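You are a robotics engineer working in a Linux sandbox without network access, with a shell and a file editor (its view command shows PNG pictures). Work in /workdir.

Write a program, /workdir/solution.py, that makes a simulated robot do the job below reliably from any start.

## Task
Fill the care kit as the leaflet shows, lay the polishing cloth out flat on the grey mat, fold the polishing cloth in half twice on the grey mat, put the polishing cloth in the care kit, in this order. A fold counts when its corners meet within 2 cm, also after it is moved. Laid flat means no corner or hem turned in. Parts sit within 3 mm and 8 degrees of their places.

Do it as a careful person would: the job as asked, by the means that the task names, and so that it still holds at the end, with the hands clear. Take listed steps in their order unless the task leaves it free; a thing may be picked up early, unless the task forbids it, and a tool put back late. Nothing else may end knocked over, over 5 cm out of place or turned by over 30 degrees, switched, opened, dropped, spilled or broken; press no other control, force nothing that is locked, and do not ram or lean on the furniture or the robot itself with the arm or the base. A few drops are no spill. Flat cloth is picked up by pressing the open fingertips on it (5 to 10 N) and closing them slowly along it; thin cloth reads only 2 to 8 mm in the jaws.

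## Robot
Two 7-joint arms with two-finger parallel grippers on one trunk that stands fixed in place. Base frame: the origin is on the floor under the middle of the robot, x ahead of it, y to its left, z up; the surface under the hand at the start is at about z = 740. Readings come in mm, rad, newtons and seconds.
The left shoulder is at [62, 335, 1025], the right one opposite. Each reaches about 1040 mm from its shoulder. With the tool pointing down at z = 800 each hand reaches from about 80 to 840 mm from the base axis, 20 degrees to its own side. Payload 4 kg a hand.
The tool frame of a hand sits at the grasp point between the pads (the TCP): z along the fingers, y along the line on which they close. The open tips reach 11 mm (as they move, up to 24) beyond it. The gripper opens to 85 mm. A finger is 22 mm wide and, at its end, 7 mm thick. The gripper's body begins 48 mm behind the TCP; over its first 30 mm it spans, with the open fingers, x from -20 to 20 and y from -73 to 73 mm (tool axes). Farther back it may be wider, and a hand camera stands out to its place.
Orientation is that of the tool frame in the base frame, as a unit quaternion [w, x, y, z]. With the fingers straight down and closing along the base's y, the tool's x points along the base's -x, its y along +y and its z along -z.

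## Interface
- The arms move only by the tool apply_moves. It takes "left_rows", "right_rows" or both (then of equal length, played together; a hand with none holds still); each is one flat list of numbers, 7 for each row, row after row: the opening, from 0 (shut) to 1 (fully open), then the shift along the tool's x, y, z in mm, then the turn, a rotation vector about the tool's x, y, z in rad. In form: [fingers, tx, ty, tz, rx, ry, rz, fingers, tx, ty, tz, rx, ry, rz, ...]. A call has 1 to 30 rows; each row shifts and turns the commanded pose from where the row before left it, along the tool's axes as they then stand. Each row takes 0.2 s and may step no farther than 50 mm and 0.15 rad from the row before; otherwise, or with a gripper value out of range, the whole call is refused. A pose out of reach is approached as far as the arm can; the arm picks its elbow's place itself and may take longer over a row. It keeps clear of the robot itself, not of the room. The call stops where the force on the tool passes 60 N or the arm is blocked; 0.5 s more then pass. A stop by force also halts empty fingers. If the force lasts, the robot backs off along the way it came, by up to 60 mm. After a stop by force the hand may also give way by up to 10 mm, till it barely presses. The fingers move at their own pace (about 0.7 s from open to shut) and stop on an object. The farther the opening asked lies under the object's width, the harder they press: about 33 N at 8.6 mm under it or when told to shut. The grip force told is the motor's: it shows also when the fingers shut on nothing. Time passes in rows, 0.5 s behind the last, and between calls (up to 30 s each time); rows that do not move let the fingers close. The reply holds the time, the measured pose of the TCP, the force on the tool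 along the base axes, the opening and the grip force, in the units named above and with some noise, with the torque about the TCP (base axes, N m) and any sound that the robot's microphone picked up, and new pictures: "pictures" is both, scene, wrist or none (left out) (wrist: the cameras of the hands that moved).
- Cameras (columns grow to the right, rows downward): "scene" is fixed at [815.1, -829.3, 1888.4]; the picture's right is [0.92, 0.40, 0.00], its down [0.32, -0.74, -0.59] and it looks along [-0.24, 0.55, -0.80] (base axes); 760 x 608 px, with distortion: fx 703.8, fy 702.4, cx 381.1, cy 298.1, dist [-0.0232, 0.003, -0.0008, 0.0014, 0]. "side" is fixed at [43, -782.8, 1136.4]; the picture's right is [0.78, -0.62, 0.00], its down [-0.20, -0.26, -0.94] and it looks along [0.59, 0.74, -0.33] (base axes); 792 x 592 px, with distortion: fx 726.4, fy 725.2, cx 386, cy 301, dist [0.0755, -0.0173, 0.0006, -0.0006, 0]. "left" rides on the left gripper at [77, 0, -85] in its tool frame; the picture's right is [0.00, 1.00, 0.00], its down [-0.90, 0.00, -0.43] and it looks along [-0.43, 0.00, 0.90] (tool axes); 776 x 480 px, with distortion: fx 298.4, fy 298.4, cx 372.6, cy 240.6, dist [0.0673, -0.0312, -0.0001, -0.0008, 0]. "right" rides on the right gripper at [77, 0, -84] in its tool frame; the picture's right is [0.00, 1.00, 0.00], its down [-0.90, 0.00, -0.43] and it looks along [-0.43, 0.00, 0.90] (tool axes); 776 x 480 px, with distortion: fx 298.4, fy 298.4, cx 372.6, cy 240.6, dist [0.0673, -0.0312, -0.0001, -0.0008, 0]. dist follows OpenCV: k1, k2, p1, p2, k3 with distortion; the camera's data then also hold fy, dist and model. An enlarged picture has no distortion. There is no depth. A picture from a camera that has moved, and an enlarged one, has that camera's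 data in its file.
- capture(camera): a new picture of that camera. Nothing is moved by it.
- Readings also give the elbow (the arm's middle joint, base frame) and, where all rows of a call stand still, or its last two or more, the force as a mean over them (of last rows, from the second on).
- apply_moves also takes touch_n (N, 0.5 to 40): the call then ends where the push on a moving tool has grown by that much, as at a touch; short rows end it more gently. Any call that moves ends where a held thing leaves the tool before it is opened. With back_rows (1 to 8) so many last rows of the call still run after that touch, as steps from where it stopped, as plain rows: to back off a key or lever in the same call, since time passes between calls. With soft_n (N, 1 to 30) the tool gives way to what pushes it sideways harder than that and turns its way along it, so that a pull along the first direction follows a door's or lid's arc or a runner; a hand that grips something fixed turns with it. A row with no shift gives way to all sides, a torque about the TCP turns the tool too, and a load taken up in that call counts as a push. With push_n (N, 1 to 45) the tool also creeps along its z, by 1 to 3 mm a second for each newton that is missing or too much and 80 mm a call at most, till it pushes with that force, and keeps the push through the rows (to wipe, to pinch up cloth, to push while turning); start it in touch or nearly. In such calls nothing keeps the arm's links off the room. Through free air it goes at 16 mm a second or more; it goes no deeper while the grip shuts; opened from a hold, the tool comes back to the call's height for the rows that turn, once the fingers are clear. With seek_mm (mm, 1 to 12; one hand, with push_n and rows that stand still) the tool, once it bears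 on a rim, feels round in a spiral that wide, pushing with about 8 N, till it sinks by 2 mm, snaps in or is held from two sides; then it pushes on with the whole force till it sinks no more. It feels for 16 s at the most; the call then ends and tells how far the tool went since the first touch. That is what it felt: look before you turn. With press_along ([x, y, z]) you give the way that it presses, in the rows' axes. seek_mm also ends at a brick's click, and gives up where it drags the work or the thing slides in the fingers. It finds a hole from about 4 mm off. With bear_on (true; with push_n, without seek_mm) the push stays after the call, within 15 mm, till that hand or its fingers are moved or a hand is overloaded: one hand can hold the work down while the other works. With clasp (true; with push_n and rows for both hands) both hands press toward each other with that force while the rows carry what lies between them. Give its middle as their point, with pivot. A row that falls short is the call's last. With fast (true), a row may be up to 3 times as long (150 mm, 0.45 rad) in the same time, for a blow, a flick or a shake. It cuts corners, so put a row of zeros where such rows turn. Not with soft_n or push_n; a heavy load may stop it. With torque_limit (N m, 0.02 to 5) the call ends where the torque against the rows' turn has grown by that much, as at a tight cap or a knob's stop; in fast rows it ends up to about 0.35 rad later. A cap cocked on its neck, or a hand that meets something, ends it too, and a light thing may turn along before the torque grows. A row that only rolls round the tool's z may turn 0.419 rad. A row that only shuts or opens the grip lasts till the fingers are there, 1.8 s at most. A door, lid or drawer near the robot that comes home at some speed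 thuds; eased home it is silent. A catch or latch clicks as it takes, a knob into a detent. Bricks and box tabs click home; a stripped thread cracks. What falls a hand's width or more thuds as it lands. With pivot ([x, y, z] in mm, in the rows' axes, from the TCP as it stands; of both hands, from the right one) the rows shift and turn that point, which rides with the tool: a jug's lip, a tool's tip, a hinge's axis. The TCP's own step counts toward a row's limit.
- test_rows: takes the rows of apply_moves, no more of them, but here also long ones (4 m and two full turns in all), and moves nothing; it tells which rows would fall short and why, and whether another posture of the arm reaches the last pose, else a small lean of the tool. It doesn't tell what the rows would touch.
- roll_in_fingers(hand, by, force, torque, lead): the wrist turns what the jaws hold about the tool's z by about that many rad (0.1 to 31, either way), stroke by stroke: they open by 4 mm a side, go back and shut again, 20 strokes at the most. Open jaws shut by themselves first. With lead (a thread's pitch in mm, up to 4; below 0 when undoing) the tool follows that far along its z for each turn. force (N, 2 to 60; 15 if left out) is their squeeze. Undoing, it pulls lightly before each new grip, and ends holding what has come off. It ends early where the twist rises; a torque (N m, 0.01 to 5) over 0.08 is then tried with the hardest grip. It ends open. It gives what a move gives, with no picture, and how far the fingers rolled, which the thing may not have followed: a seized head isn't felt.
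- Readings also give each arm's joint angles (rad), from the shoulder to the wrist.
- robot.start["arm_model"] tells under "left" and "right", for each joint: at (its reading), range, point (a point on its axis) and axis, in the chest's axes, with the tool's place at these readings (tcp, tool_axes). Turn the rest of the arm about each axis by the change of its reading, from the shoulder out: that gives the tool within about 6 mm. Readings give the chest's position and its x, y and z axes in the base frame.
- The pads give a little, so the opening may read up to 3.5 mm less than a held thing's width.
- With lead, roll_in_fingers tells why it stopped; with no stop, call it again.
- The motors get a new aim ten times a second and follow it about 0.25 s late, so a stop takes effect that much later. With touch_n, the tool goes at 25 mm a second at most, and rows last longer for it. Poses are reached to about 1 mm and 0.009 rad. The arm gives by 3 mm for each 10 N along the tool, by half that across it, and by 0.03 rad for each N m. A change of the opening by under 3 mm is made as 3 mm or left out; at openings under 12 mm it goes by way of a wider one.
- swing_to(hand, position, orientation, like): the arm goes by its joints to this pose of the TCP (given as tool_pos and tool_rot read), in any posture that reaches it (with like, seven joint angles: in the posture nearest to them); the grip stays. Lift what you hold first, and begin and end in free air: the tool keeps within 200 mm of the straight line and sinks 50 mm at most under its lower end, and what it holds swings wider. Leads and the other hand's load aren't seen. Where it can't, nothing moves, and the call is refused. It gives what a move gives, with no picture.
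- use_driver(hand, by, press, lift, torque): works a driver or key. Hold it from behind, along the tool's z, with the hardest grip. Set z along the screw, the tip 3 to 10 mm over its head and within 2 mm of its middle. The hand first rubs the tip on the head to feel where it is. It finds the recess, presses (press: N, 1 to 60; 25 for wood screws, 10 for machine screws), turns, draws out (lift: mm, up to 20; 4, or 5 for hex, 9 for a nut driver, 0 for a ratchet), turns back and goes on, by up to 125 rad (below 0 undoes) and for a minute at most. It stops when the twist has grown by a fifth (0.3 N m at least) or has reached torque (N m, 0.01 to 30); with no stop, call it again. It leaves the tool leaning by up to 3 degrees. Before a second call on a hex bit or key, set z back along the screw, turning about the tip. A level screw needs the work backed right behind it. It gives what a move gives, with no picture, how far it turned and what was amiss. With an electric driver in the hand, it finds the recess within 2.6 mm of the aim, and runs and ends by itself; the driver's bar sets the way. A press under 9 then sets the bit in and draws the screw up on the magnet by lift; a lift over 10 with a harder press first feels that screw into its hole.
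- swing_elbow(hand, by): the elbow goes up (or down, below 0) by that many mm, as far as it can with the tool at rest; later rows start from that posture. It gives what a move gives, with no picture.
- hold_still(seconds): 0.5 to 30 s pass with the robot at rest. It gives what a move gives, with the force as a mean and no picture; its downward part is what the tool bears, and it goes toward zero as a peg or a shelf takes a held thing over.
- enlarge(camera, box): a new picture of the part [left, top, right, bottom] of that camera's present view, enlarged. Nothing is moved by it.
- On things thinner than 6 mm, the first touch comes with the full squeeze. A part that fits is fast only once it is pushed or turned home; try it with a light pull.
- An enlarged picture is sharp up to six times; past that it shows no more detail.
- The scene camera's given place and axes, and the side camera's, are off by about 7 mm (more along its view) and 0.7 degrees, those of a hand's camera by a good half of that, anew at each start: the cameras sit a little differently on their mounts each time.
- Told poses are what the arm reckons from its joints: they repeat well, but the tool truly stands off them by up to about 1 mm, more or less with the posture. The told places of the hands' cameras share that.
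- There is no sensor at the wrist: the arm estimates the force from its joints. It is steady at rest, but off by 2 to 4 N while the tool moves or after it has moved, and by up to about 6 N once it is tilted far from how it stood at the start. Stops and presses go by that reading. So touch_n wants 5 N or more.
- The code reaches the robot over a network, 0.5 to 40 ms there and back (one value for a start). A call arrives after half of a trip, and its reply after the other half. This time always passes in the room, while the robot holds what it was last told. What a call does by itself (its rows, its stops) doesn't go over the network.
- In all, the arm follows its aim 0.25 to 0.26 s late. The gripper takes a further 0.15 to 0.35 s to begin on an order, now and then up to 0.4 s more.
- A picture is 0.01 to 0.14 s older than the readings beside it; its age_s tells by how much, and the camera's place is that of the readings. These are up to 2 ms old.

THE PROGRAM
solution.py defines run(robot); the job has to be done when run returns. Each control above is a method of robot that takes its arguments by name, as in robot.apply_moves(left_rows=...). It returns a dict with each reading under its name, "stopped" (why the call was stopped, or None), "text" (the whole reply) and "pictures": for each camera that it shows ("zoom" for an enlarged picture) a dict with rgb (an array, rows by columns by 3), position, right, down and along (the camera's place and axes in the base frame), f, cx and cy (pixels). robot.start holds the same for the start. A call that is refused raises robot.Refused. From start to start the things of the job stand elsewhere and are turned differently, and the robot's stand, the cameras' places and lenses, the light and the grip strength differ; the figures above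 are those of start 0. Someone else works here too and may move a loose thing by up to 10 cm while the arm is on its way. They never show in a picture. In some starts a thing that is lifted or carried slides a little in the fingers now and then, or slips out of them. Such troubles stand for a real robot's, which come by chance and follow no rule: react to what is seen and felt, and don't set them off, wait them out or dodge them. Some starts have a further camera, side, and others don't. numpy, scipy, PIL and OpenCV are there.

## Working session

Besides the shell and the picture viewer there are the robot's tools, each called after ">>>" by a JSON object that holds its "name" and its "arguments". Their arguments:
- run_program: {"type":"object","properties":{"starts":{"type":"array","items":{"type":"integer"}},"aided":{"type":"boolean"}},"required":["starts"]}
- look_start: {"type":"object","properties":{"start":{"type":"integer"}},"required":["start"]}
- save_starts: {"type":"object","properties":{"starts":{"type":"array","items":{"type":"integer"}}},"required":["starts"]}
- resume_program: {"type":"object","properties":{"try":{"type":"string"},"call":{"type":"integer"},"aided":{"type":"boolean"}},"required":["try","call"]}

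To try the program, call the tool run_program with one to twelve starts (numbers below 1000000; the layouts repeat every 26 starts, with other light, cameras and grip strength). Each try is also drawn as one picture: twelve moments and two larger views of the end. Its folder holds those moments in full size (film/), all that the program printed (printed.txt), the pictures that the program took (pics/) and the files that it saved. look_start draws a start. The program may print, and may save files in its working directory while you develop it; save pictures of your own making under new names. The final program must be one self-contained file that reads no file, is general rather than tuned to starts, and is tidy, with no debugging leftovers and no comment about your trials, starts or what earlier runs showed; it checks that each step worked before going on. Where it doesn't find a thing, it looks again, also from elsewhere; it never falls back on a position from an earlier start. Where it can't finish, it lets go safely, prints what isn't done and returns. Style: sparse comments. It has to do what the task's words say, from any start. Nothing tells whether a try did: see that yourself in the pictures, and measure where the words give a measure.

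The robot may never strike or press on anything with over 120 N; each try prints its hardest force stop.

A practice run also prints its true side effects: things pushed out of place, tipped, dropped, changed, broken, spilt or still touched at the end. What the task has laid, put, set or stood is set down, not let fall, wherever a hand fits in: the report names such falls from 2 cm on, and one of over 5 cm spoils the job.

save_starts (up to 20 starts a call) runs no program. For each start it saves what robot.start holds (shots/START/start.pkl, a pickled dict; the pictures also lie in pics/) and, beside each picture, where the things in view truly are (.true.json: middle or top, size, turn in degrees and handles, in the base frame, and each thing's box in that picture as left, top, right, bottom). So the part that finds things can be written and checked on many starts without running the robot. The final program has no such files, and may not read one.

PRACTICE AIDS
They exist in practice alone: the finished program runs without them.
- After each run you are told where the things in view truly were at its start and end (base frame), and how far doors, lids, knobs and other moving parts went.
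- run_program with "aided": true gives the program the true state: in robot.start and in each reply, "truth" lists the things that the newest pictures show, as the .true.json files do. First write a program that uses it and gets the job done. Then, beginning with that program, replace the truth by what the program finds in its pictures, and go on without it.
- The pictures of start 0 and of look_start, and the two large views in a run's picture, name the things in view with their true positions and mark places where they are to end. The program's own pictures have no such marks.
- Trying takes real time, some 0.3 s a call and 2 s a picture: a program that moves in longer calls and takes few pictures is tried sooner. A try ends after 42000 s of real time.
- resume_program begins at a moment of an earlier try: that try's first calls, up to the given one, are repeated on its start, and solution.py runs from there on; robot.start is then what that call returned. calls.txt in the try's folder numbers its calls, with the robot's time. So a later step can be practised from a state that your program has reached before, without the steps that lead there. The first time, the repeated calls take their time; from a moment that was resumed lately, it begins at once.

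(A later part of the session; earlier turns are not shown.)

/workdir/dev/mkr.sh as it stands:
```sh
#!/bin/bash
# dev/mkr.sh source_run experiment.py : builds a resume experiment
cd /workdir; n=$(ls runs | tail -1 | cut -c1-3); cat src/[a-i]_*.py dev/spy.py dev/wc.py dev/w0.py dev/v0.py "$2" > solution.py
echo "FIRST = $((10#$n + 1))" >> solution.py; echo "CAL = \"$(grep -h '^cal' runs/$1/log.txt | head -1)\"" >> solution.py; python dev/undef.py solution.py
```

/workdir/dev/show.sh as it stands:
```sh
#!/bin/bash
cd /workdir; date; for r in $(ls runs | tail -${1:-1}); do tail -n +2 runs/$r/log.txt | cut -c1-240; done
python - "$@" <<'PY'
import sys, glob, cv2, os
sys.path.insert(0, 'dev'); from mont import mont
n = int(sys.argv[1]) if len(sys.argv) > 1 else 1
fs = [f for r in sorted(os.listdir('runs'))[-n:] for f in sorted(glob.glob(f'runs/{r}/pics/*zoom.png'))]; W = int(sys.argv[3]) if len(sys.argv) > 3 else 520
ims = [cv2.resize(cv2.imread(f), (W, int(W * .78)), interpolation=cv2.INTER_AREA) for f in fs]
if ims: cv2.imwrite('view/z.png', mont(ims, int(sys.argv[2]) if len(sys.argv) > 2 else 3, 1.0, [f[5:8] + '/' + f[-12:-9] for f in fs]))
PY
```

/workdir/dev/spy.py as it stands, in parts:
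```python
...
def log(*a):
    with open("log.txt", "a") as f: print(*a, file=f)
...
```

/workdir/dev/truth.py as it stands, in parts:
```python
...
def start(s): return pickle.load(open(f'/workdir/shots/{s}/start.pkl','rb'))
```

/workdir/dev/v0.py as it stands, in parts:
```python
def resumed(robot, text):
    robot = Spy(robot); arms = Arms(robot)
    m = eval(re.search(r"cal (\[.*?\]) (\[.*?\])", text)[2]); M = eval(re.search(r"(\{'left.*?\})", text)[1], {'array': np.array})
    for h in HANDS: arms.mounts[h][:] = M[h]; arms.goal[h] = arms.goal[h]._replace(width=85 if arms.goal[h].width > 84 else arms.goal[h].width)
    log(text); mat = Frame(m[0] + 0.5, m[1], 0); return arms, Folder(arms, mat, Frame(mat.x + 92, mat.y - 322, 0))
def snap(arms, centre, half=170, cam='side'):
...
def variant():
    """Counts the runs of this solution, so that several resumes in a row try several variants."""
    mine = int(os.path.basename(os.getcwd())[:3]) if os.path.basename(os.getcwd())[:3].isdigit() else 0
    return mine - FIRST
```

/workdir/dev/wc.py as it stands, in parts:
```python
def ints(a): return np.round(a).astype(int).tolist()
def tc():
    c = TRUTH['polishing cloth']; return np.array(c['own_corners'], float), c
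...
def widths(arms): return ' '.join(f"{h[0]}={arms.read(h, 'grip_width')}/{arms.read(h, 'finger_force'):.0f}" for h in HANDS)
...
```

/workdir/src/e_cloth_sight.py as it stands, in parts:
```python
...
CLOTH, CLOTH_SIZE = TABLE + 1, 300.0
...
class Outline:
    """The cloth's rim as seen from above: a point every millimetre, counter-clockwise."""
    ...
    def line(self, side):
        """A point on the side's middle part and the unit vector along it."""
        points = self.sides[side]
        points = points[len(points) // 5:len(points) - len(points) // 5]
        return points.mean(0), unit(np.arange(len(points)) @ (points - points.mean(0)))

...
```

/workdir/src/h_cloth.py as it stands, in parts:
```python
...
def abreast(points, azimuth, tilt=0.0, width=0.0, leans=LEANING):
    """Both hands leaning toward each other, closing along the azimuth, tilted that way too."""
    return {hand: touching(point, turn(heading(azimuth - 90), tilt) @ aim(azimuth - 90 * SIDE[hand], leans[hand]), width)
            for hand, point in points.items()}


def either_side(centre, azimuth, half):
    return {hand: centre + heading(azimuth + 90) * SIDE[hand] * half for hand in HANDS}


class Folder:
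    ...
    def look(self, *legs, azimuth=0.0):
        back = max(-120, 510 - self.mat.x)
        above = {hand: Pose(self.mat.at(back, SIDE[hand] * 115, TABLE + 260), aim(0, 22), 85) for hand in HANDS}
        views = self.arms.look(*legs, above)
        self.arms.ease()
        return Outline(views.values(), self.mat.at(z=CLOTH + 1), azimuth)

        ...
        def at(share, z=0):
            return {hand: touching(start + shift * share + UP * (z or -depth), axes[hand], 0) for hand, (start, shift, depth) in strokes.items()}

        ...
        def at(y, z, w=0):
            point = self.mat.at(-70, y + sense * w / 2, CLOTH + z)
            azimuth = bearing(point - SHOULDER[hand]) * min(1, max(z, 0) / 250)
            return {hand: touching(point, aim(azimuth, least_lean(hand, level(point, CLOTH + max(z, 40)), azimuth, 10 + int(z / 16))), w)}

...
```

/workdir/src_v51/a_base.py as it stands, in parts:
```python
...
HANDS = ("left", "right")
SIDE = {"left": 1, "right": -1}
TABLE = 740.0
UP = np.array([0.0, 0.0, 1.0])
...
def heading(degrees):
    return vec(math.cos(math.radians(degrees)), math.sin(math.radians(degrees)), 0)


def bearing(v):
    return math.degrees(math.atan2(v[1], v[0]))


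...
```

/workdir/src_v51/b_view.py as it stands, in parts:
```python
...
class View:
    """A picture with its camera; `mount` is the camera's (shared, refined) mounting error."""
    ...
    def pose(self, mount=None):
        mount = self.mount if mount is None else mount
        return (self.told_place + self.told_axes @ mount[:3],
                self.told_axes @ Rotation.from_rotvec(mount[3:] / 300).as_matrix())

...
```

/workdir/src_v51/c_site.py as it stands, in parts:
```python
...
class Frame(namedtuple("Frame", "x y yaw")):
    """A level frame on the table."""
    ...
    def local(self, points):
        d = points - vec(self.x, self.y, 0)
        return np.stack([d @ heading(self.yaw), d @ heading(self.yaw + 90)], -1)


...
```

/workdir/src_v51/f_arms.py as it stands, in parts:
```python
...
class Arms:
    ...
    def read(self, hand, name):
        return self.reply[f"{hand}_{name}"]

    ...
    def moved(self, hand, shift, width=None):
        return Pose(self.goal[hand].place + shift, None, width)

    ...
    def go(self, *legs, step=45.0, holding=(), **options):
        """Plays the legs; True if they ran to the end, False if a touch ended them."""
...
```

View /workdir/view/z1.png

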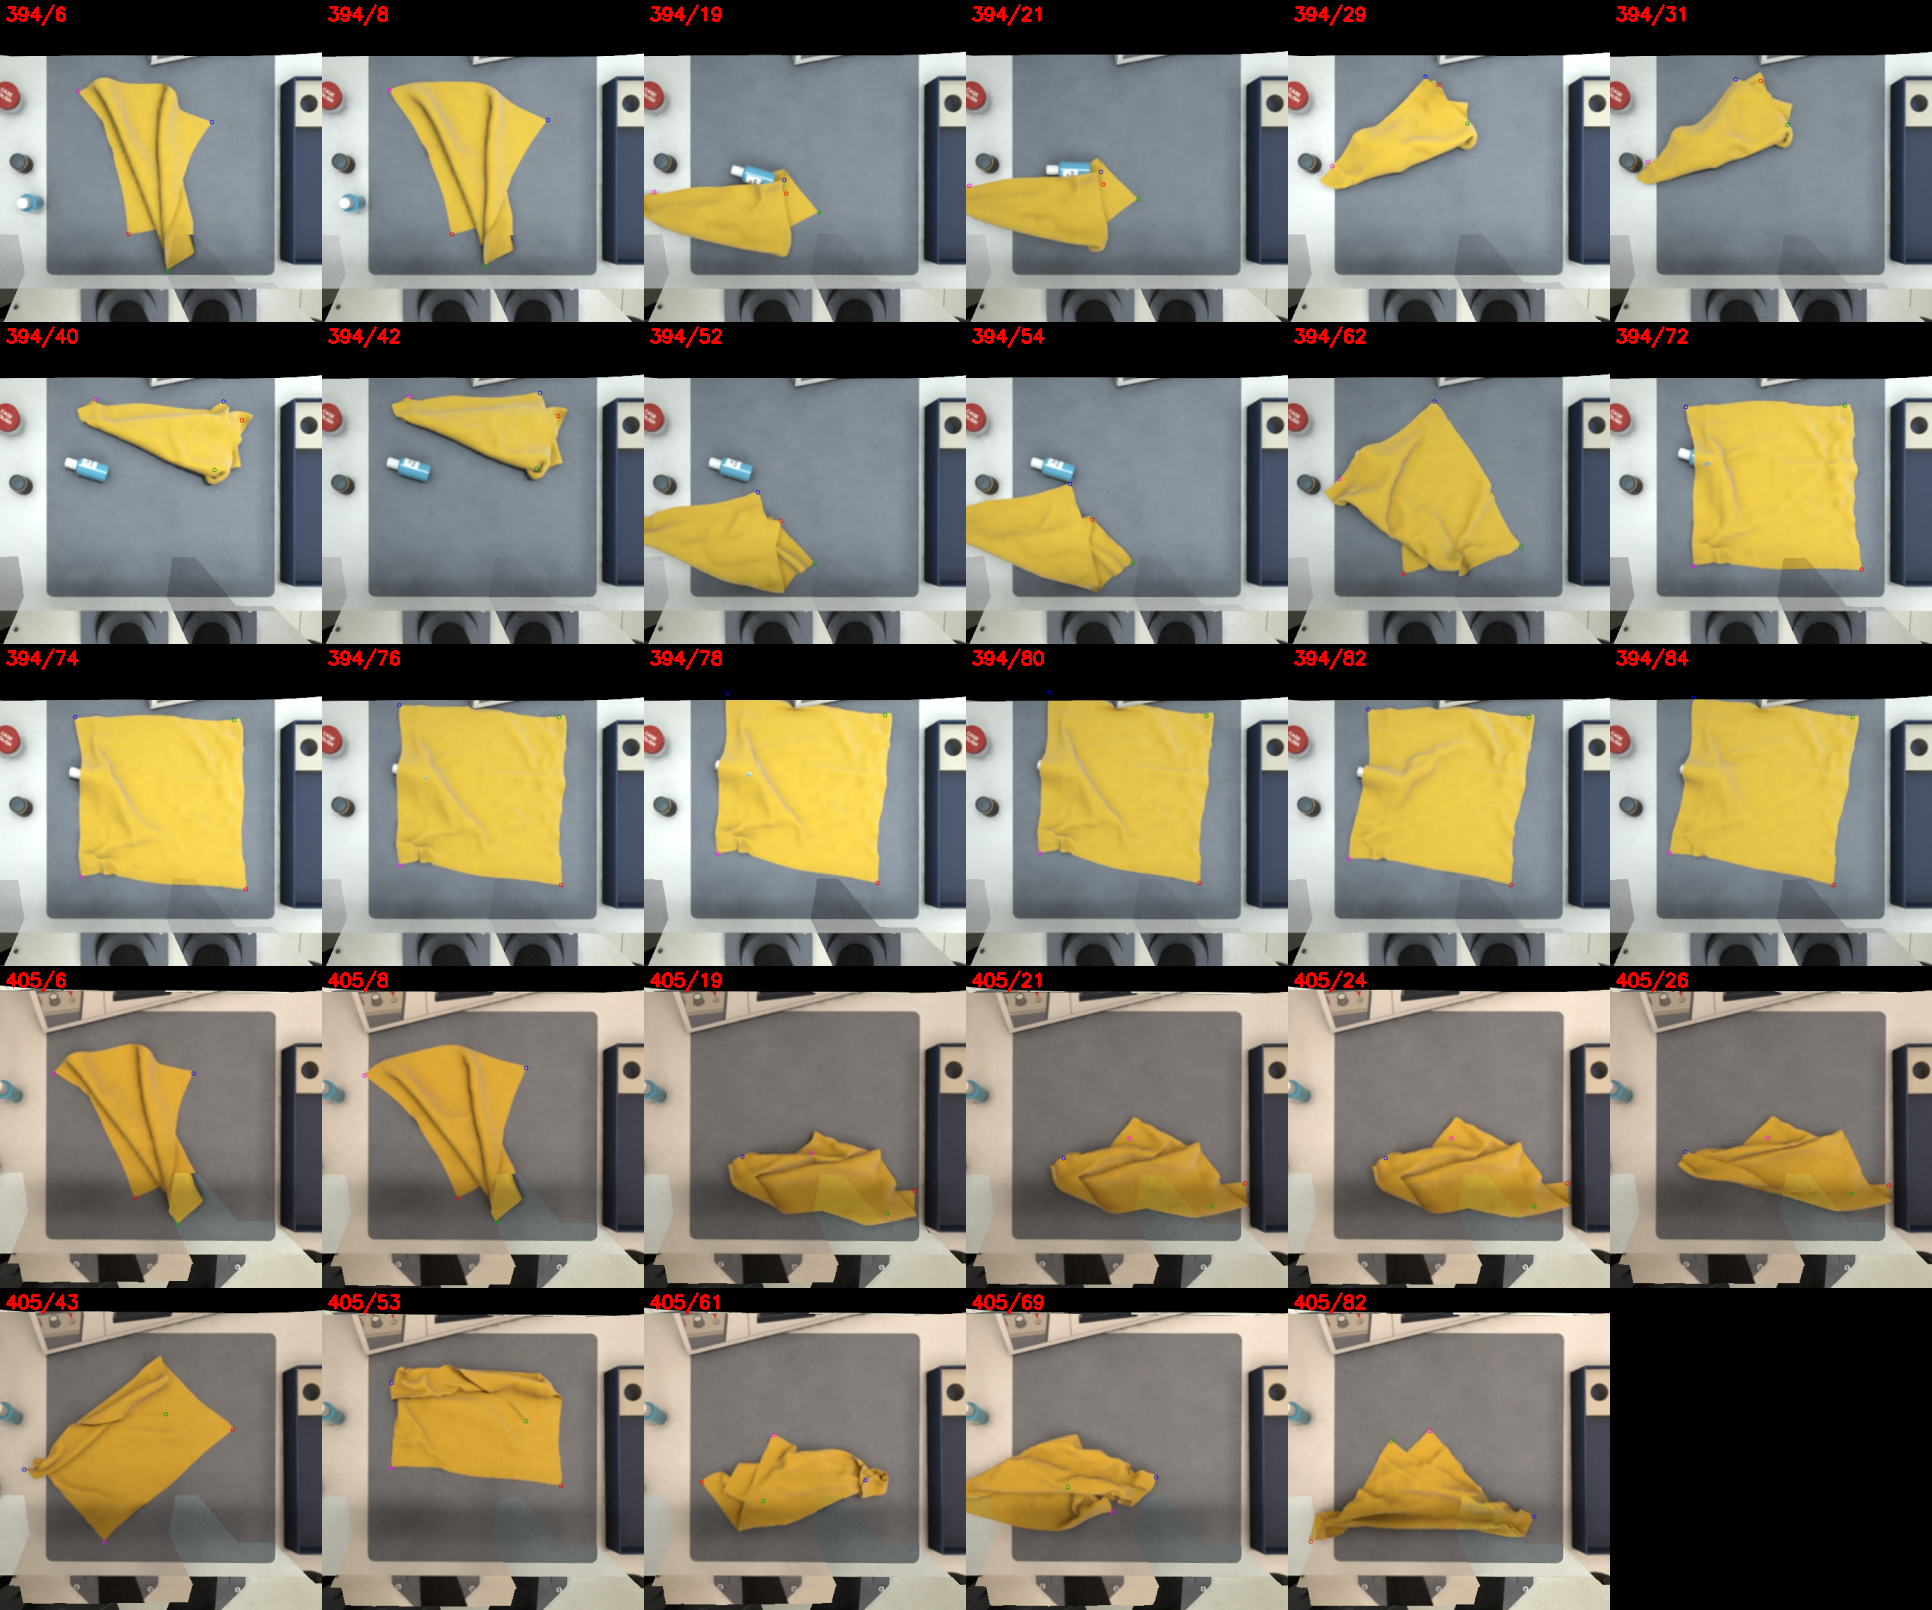

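View /workdir/view/z.png

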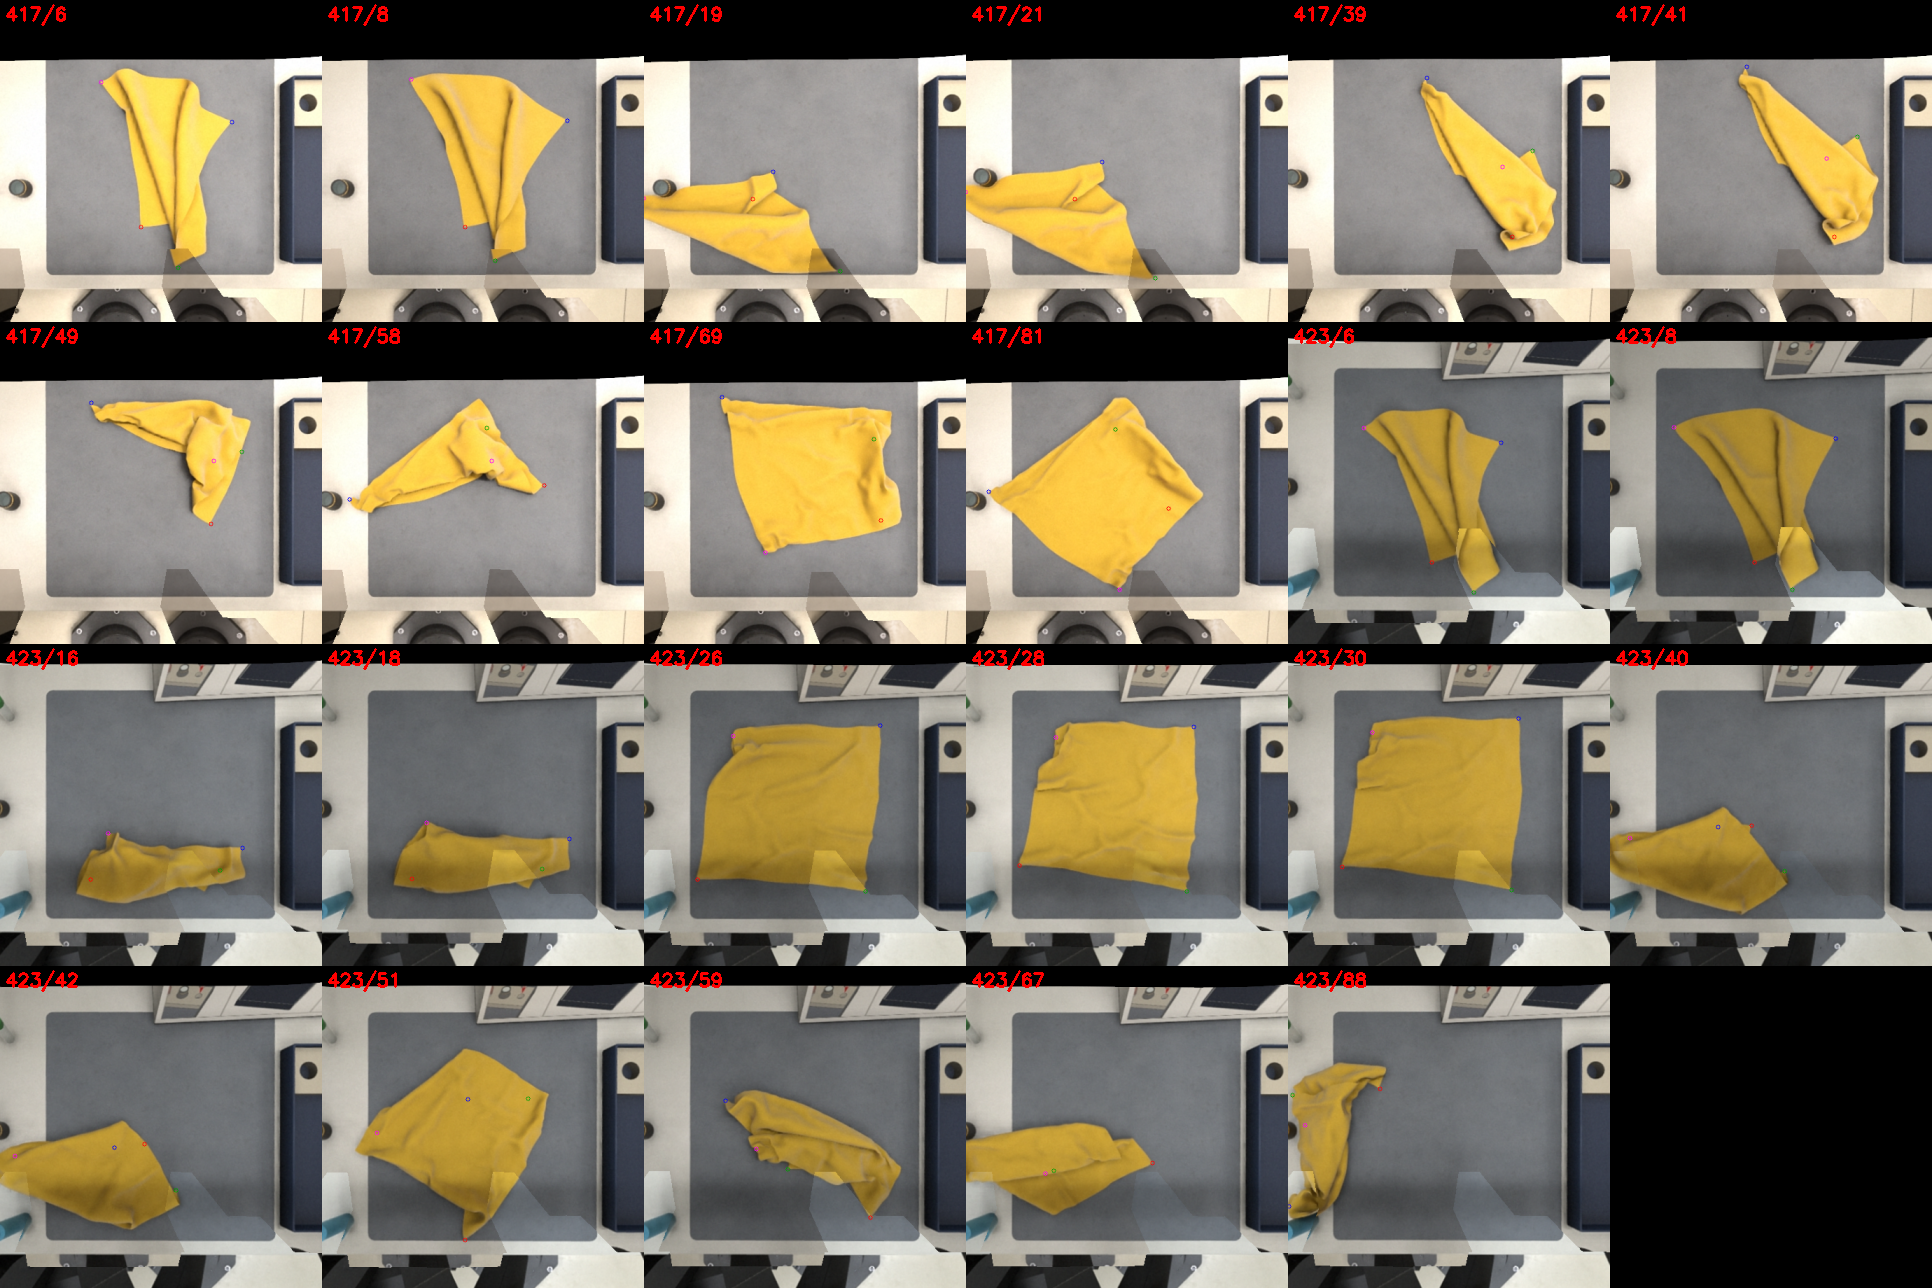

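```bash
cd /workdir; cat > dev/e7.py <<'EOF'
def tell(f, tag, centre=None, half=100):
    if centre is not None: snap(f.arms, centre, half)
    C = tc()[0]
    log('   ', tag, widths(f.arms), [f.arms.read(h, 'contact_force') for h in HANDS], ints(C[2]), ints(C[[0, 1, 3]] - C[2]))
def run(robot):
    arms, f = resumed(robot, CAL); log(os.getcwd(), variant())
    square = f.look(azimuth=0)
    pin, half, thick, press = VARIANTS[variant() % len(VARIANTS)]
    point, across = square.line(1)
    frame = Frame(*point[:2], bearing(across) + 90)
    x, y = frame.local(square.points).T
    centre = (y[x < pin].min() + y[x < pin].max()) / 2
    C = frame.at(55, centre - 45, TABLE + 20); tell(f, 'before', C, 85)
    pins = either_side(frame.at(pin, centre), frame.yaw, half); W = pin + 14
    def grip(z, w):
        tilt = math.degrees(math.asin(thick / (max(w, 14) + 6)))
        return abreast({h: p - heading(frame.yaw) * w / 2 + UP * z for h, p in pins.items()}, frame.yaw, tilt, w)
    beside = {hand: pose._replace(place=pose.place + heading(frame.yaw + 90) * SIDE[hand] * 30) for hand, pose in grip(110, W).items()}
    arms.go(beside, grip(45, W), grip(14, W)); tell(f, 'over', C, 85); arms.go(*(grip(z, W) for z in (5, 0, -press, -press))); tell(f, 'down', C, 85)
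    ws = np.linspace(W, 13, int((W - 13) / 4) + 1)[1:]; k = len(ws) // 2
    arms.go(*(grip(-press, w) for w in ws[:k])); tell(f, 'half', C, 85)
    arms.go(*(grip(-press, w) for w in ws[k:])); tell(f, '13', C, 85)
    arms.go(grip(-2, 0), grip(-2, 0)); tell(f, 'shut', C, 85)
    arms.go({h: arms.moved(h, heading(frame.yaw) * 10 + UP * 40) for h in HANDS}, step=30); tell(f, 'up40', C + UP * 20, 85)
    arms.go({h: arms.moved(h, heading(frame.yaw) * 30 + UP * 110) for h in HANDS}, step=30); tell(f, 'hang', C + UP * 95 + heading(frame.yaw) * 25, 110)
VARIANTS = [(42, 56, 2.0, 4)]
EOF
dev/mkr.sh 052_start409 dev/e7.py; grep -n "" runs/052_start409/calls.txt | sed -n 35,42p | cut -c1-120
```

```text
35:35 116.7 s apply_moves
36:36 119.2 s apply_moves
37:37 123.8 s apply_moves
38:38 127.9 s apply_moves
39:39 130.5 s apply_moves
40:40 132.0 s apply_moves
41:41 136.4 s apply_moves
42:42 140.6 s apply_moves
```

>>> {"name": "resume_program", "arguments": {"try": "052_start409", "call": 38, "aided": true}}

```text
start 409: the program ran to its end; ended at 142 s after 17 calls; force stops 0; side effects: ck cloth is still touched; picture: runs/053_start409/film.png
truly, at the start (base frame, mm): link tube middle [679.0, 488.0, 769.0], turned -84.0 degrees; cleaner bottle middle [479.0, 480.0, 776.0], turned 174.0 degrees; polish tin middle [702.0, 409.0, 754.0], turned 132.0 degrees; black loupe middle [498.0, 306.0, 757.0], turned 138.0 degrees; polishing cloth middle [687.0, 155.0, 747.0], its own corners [[565.0, 168.0, 741.0], [521.0, 91.0, 744.0], [788.0, 74.0, 741.0], [782.0, 315.0, 742.0]], 44% lying open; grey mat top [665.0, 90.0, 740.0], turned -90.0 degrees; care kit top [607.0, -232.0, 745.0], turned -90.0 degrees; care kit middle [645.0, -232.0, 753.0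], turned -90.0 degrees
truly, at the end (base frame, mm): link tube middle [679.0, 488.0, 769.0], turned -84.0 degrees; cleaner bottle middle [479.0, 480.0, 776.0], turned 174.0 degrees; polish tin middle [702.0, 409.0, 754.0], turned 132.0 degrees; black loupe middle [498.0, 306.0, 757.0], turned 138.0 degrees; polishing cloth middle [632.0, 3.0, 856.0], its own corners [[659.0, -66.0, 794.0], [656.0, -63.0, 795.0], [652.0, -78.0, 798.0], [641.0, -70.0, 792.0]], 6% lying open; grey mat top [665.0, 90.0, 740.0], turned -90.0 degrees; care kit top [607.0, -232.0, 745.0], turned -90.0 degrees; care kit middle [645.0, -232.0, 753.0], turned -90.0 degrees; care kit leaflet middle [953.0, 16.0, 873.0], turned -93.0 degrees
```

```bash
cd /workdir; dev/show.sh 1 4 480
```

```text
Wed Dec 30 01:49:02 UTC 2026
/workdir/runs/053_start409 0
  [1] see A=0.238 L=[149, 150, 133, 140] tips=[102, 125, 93, 110] T [[688, -68], [681, -65], [677, -77], [677, -69]] open=0.25 top=770 max=14
    before l=85.1/0 r=85.1/0 [[1.1, 0.3, 1.5], [0.8, 1.0, -1.2]] [677, -77, 747] [[11, 9, 0], [4, 12, -3], [0, 8, -6]]
    over l=56.1/0 r=55.1/0 [[0.0, 2.5, 0.6], [1.0, 0.4, 0.8]] [677, -77, 747] [[11, 9, 0], [4, 12, -3], [0, 8, -6]]
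    down l=56.4/1 r=56.1/1 [[2.0, 1.7, 8.6], [-0.2, 1.0, 6.9]] [677, -77, 747] [[11, 9, 0], [4, 12, -3], [0, 8, -6]]
    half l=35.6/3 r=35.3/1 [[-5.6, 1.1, 9.5], [-1.7, -0.3, 7.2]] [677, -77, 747] [[10, 8, 0], [4, 12, -3], [0, 8, -6]]
    13 l=13.2/4 r=11.2/1 [[-7.1, 1.4, 11.0], [0.2, 0.0, 7.1]] [678, -77, 747] [[10, 8, 0], [4, 12, -3], [-1, 8, -6]]
    shut l=3.3/29 r=7.3/20 [[-1.1, 0.0, 5.3], [0.1, 0.2, 5.5]] [682, -77, 747] [[12, 9, 0], [6, 13, -3], [0, 8, -6]]
    up40 l=3.3/29 r=7.3/20 [[-0.1, 0.0, -1.0], [0.8, 0.5, -1.2]] [682, -77, 747] [[10, 10, 0], [5, 13, -3], [0, 8, -6]]
    hang l=3.3/29 r=7.3/19 [[0.3, 1.1, 0.3], [1.1, -0.2, -0.2]] [653, -78, 799] [[7, 12, -5], [4, 15, -3], [-12, 8, -7]]
```

View /workdir/view/z.png

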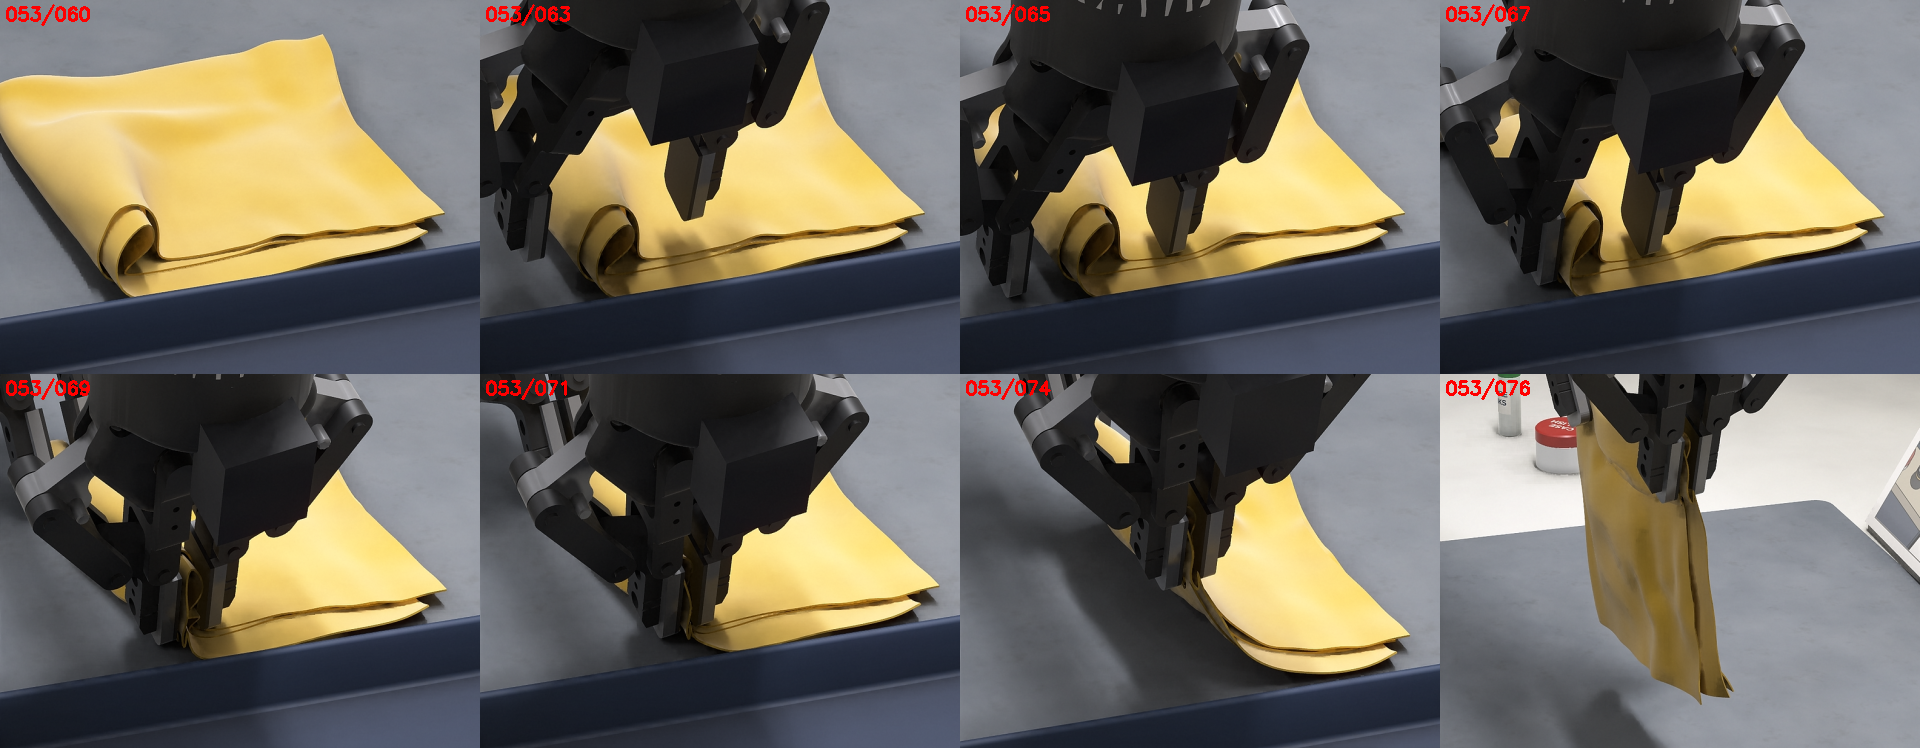

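```bash
cd /workdir; grep -h "load" runs/050_start3{64,66,83,86,72,79,71}/log.txt; cat > dev/e7.py <<'EOF'
def tell(f, tag, centre=None, half=100):
    if centre is not None: snap(f.arms, centre, half)
    C = tc()[0]
    log('   ', tag, widths(f.arms), [f.arms.read(h, 'contact_force') for h in HANDS], ints(C[2]), ints(C[[0, 1, 3]] - C[2]))
def run(robot):
    arms, f = resumed(robot, CAL); var = VARIANTS[variant() % len(VARIANTS)]; log(os.getcwd(), var)
    views = [View(robot.start['pictures'][h], arms.mounts[h], arms.pose(h)) for h in HANDS] if 'left' in robot.start['pictures'] else None
    square = Outline(views, f.mat.at(z=CLOTH + 1), 0) if views else f.look(azimuth=0)
    pin, half, thick, press = var
    point, across = square.line(1)
    frame = Frame(*point[:2], bearing(across) + 90)
    x, y = frame.local(square.points).T
    centre = (y[x < pin].min() + y[x < pin].max()) / 2
    C = frame.at(40, centre - 70, TABLE + 15)
    pins = either_side(frame.at(pin, centre), frame.yaw, half); W = pin + 14
    def grip(z, w):
        tilt = math.degrees(math.asin(thick / (max(w, 14) + 6)))
        return abreast({h: p - heading(frame.yaw) * w / 2 + UP * z for h, p in pins.items()}, frame.yaw, tilt, w)
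    beside = {hand: pose._replace(place=pose.place + heading(frame.yaw + 90) * SIDE[hand] * 30) for hand, pose in grip(110, W).items()}
    arms.go(beside, grip(45, W), grip(14, W))
    ws = np.linspace(W, 13, int((W - 13) / 4) + 1)[1:]
    arms.go(*(grip(z, W) for z in (5, 0, -press, -press)), *(grip(-press, w) for w in ws), grip(-2, 0), grip(-2, 0)); tell(f, 'shut', C, 45)
    arms.go({h: arms.moved(h, heading(frame.yaw) * 40 + UP * 150) for h in HANDS}, step=30); tell(f, 'hang', C + UP * 135 + heading(frame.yaw) * 40, 45)
VARIANTS = [(42, 56, 2.0, 4), (42.5, 56, 1.0, 4), (42, 56, 3.2, 4), (42, 56, 2.6, 6.5)]
EOF
dev/mkr.sh 052_start409 dev/e7.py
```

```text
   load {'left': array([  9.2, -32.9]), 'right': array([ 7.2, 17.4])}
   load {'left': array([ 9.3, -8.9]), 'right': array([  8. , -34.3])}
   load {'left': array([ 8.7, -6.5]), 'right': array([ 9. , 19.6])}
   load {'left': array([  8.6, -12.1]), 'right': array([  8.7, -19.5])}
   load {'left': array([  9.5, -13.1]), 'right': array([  7.4, -10. ])}
   load {'left': array([  6.2, -13.4]), 'right': array([  8.6, -21. ])}
   load {'left': array([ 9. , -7.1]), 'right': array([ 9.1, 15.2])}
   load {'left': array([  9.2, -28.8]), 'right': array([  4. , -32.6])}
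   load {'left': array([ 13.1, -48.9]), 'right': array([ 8.9, 21.9])}
   load {'left': array([  6.1, -10.7]), 'right': array([ 7.3, 22.2])}
   load {'left': array([ 10.8, -29.7]), 'right': array([13.2, 68.7])}
   load {'left': array([  8.7, -28.7]), 'right': array([ 12.5, -11.6])}
   load {'left': array([10.3,  1.5]), 'right': array([ 9.6, 12.1])}
   load {'left': array([6.1, 6.9]), 'right': array([ 9.6, 22. ])}
```

>>> {"name": "resume_program", "arguments": {"try": "052_start409", "call": 38, "aided": true}}

```text
start 409: the program ran to its end; ended at 138 s after 6 calls; force stops 0; side effects: ck cloth is still touched; picture: runs/054_start409/film.png
truly, at the start (base frame, mm): link tube middle [679.0, 488.0, 769.0], turned -84.0 degrees; cleaner bottle middle [479.0, 480.0, 776.0], turned 174.0 degrees; polish tin middle [702.0, 409.0, 754.0], turned 132.0 degrees; black loupe middle [498.0, 306.0, 757.0], turned 138.0 degrees; polishing cloth middle [687.0, 155.0, 747.0], its own corners [[565.0, 168.0, 741.0], [521.0, 91.0, 744.0], [788.0, 74.0, 741.0], [782.0, 315.0, 742.0]], 44% lying open; grey mat top [665.0, 90.0, 740.0], turned -90.0 degrees; care kit top [607.0, -232.0, 745.0], turned -90.0 degrees; care kit middle [645.0, -232.0, 753.0], turned -90.0 degrees
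truly, at the end (base frame, mm): link tube middle [679.0, 488.0, 769.0], turned -84.0 degrees; cleaner bottle middle [479.0, 480.0, 776.0], turned 174.0 degrees; polish tin middle [702.0, 409.0, 754.0], turned 132.0 degrees; black loupe middle [498.0, 306.0, 757.0], turned 138.0 degrees; polishing cloth middle [631.0, 5.0, 852.0], its own corners [[646.0, -74.0, 795.0], [645.0, -67.0, 793.0], [645.0, -77.0, 796.0], [632.0, -52.0, 769.0]], 7% lying open; grey mat top [665.0, 90.0, 740.0], turned -90.0 degrees; care kit top [607.0, -232.0, 745.0], turned -90.0 degrees; care kit middle [645.0, -232.0, 753.0], turned -90.0 degrees; care kit leaflet middle [953.0, 16.0, 873.0], turned -93.0 degrees
```

>>> {"name": "resume_program", "arguments": {"try": "052_start409", "call": 38, "aided": true}}

```text
start 409: the program ran to its end; ended at 139 s after 6 calls; force stops 0; side effects: ck cloth is still touched; picture: runs/055_start409/film.png
truly, at the start (base frame, mm): link tube middle [679.0, 488.0, 769.0], turned -84.0 degrees; cleaner bottle middle [479.0, 480.0, 776.0], turned 174.0 degrees; polish tin middle [702.0, 409.0, 754.0], turned 132.0 degrees; black loupe middle [498.0, 306.0, 757.0], turned 138.0 degrees; polishing cloth middle [687.0, 155.0, 747.0], its own corners [[565.0, 168.0, 741.0], [521.0, 91.0, 744.0], [788.0, 74.0, 741.0], [782.0, 315.0, 742.0]], 44% lying open; grey mat top [665.0, 90.0, 740.0], turned -90.0 degrees; care kit top [607.0, -232.0, 745.0], turned -90.0 degrees; care kit middle [645.0, -232.0, 753.0], turned -90.0 degrees
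truly, at the end (base frame, mm): link tube middle [679.0, 488.0, 769.0], turned -84.0 degrees; cleaner bottle middle [479.0, 480.0, 776.0], turned 174.0 degrees; polish tin middle [702.0, 409.0, 754.0], turned 132.0 degrees; black loupe middle [498.0, 306.0, 757.0], turned 138.0 degrees; polishing cloth middle [630.0, 1.0, 854.0], its own corners [[654.0, -76.0, 795.0], [650.0, -69.0, 797.0], [651.0, -78.0, 799.0], [636.0, -75.0, 796.0]], 6% lying open; grey mat top [665.0, 90.0, 740.0], turned -90.0 degrees; care kit top [607.0, -232.0, 745.0], turned -90.0 degrees; care kit middle [645.0, -232.0, 753.0], turned -90.0 degrees; care kit leaflet middle [953.0, 16.0, 873.0], turned -93.0 degrees
```

>>> {"name": "resume_program", "arguments": {"try": "052_start409", "call": 38, "aided": true}}

```text
start 409: the program ran to its end; ended at 138 s after 6 calls; force stops 0; side effects: ck cloth is still touched; picture: runs/056_start409/film.png
truly, at the start (base frame, mm): link tube middle [679.0, 488.0, 769.0], turned -84.0 degrees; cleaner bottle middle [479.0, 480.0, 776.0], turned 174.0 degrees; polish tin middle [702.0, 409.0, 754.0], turned 132.0 degrees; black loupe middle [498.0, 306.0, 757.0], turned 138.0 degrees; polishing cloth middle [687.0, 155.0, 747.0], its own corners [[565.0, 168.0, 741.0], [521.0, 91.0, 744.0], [788.0, 74.0, 741.0], [782.0, 315.0, 742.0]], 44% lying open; grey mat top [665.0, 90.0, 740.0], turned -90.0 degrees; care kit top [607.0, -232.0, 745.0], turned -90.0 degrees; care kit middle [645.0, -232.0, 753.0], turned -90.0 degrees
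truly, at the end (base frame, mm): link tube middle [679.0, 488.0, 769.0], turned -84.0 degrees; cleaner bottle middle [479.0, 480.0, 776.0], turned 174.0 degrees; polish tin middle [702.0, 409.0, 754.0], turned 132.0 degrees; black loupe middle [498.0, 306.0, 757.0], turned 138.0 degrees; polishing cloth middle [626.0, 7.0, 849.0], its own corners [[649.0, -64.0, 785.0], [645.0, -52.0, 778.0], [636.0, -58.0, 774.0], [611.0, -56.0, 768.0]], 6% lying open; grey mat top [665.0, 90.0, 740.0], turned -90.0 degrees; care kit top [607.0, -232.0, 745.0], turned -90.0 degrees; care kit middle [645.0, -232.0, 753.0], turned -90.0 degrees; care kit leaflet middle [953.0, 16.0, 873.0], turned -93.0 degrees
```

>>> {"name": "resume_program", "arguments": {"try": "052_start409", "call": 38, "aided": true}}

```text
start 409: the program ran to its end; ended at 139 s after 6 calls; force stops 0; side effects: ck cloth is still touched; picture: runs/057_start409/film.png
truly, at the start (base frame, mm): link tube middle [679.0, 488.0, 769.0], turned -84.0 degrees; cleaner bottle middle [479.0, 480.0, 776.0], turned 174.0 degrees; polish tin middle [702.0, 409.0, 754.0], turned 132.0 degrees; black loupe middle [498.0, 306.0, 757.0], turned 138.0 degrees; polishing cloth middle [687.0, 155.0, 747.0], its own corners [[565.0, 168.0, 741.0], [521.0, 91.0, 744.0], [788.0, 74.0, 741.0], [782.0, 315.0, 742.0]], 44% lying open; grey mat top [665.0, 90.0, 740.0], turned -90.0 degrees; care kit top [607.0, -232.0, 745.0], turned -90.0 degrees; care kit middle [645.0, -232.0, 753.0], turned -90.0 degrees
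truly, at the end (base frame, mm): link tube middle [679.0, 488.0, 769.0], turned -84.0 degrees; cleaner bottle middle [479.0, 480.0, 776.0], turned 174.0 degrees; polish tin middle [702.0, 409.0, 754.0], turned 132.0 degrees; black loupe middle [498.0, 306.0, 757.0], turned 138.0 degrees; polishing cloth middle [627.0, 6.0, 848.0], its own corners [[652.0, -74.0, 796.0], [648.0, -64.0, 790.0], [634.0, -59.0, 768.0], [624.0, -50.0, 763.0]], 6% lying open; grey mat top [665.0, 90.0, 740.0], turned -90.0 degrees; care kit top [607.0, -232.0, 745.0], turned -90.0 degrees; care kit middle [645.0, -232.0, 753.0], turned -90.0 degrees; care kit leaflet middle [953.0, 16.0, 873.0], turned -93.0 degrees
```

```bash
cd /workdir; dev/show.sh 4 4 480
```

```text
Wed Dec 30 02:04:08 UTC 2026
/workdir/runs/054_start409 (42, 56, 2.0, 4)
    shut l=5.3/5 r=5.0/7 [[-2.5, 1.4, 7.2], [-0.5, 0.2, 6.2]] [678, -80, 747] [[12, 9, 0], [7, 14, -3], [1, 9, -6]]
    hang l=5.0/3 r=5.0/6 [[0.0, -0.4, -1.0], [1.2, 0.9, -0.3]] [645, -77, 796] [[1, 3, -1], [0, 10, -3], [-13, 25, -27]]
/workdir/runs/055_start409 (42.5, 56, 1.0, 4)
    shut l=2.6/29 r=5.3/3 [[-2.2, 1.3, 8.8], [-1.2, -0.6, 5.3]] [677, -81, 747] [[12, 9, 0], [6, 14, -4], [1, 11, -6]]
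    hang l=2.6/28 r=3.3/29 [[-0.2, -0.5, -1.3], [1.0, 0.4, -0.3]] [651, -78, 799] [[3, 2, -4], [-1, 9, -2], [-15, 3, -3]]
/workdir/runs/056_start409 (42, 56, 3.2, 4)
    shut l=7.6/14 r=5.0/5 [[-4.2, 1.4, 7.7], [-2.8, -0.5, 5.9]] [698, -66, 747] [[1, 4, 0], [2, 13, -2], [-1, 8, -6]]
    hang l=7.6/13 r=4.0/3 [[-0.2, 2.0, 1.4], [2.1, 0.3, -0.4]] [636, -58, 774] [[13, -6, 11], [9, 6, 4], [-25, 2, -6]]
/workdir/runs/057_start409 (42, 56, 2.6, 6.5)
    shut l=7.6/8 r=7.3/7 [[-4.7, 1.5, 7.5], [-0.3, 0.4, 4.2]] [684, -77, 747] [[8, 7, 0], [4, 12, -3], [0, 9, -6]]
    hang l=7.6/8 r=7.3/6 [[-0.3, -0.7, -0.3], [1.0, 0.0, 0.0]] [634, -59, 768] [[18, -15, 28], [14, -5, 22], [-10, 9, -5]]
```

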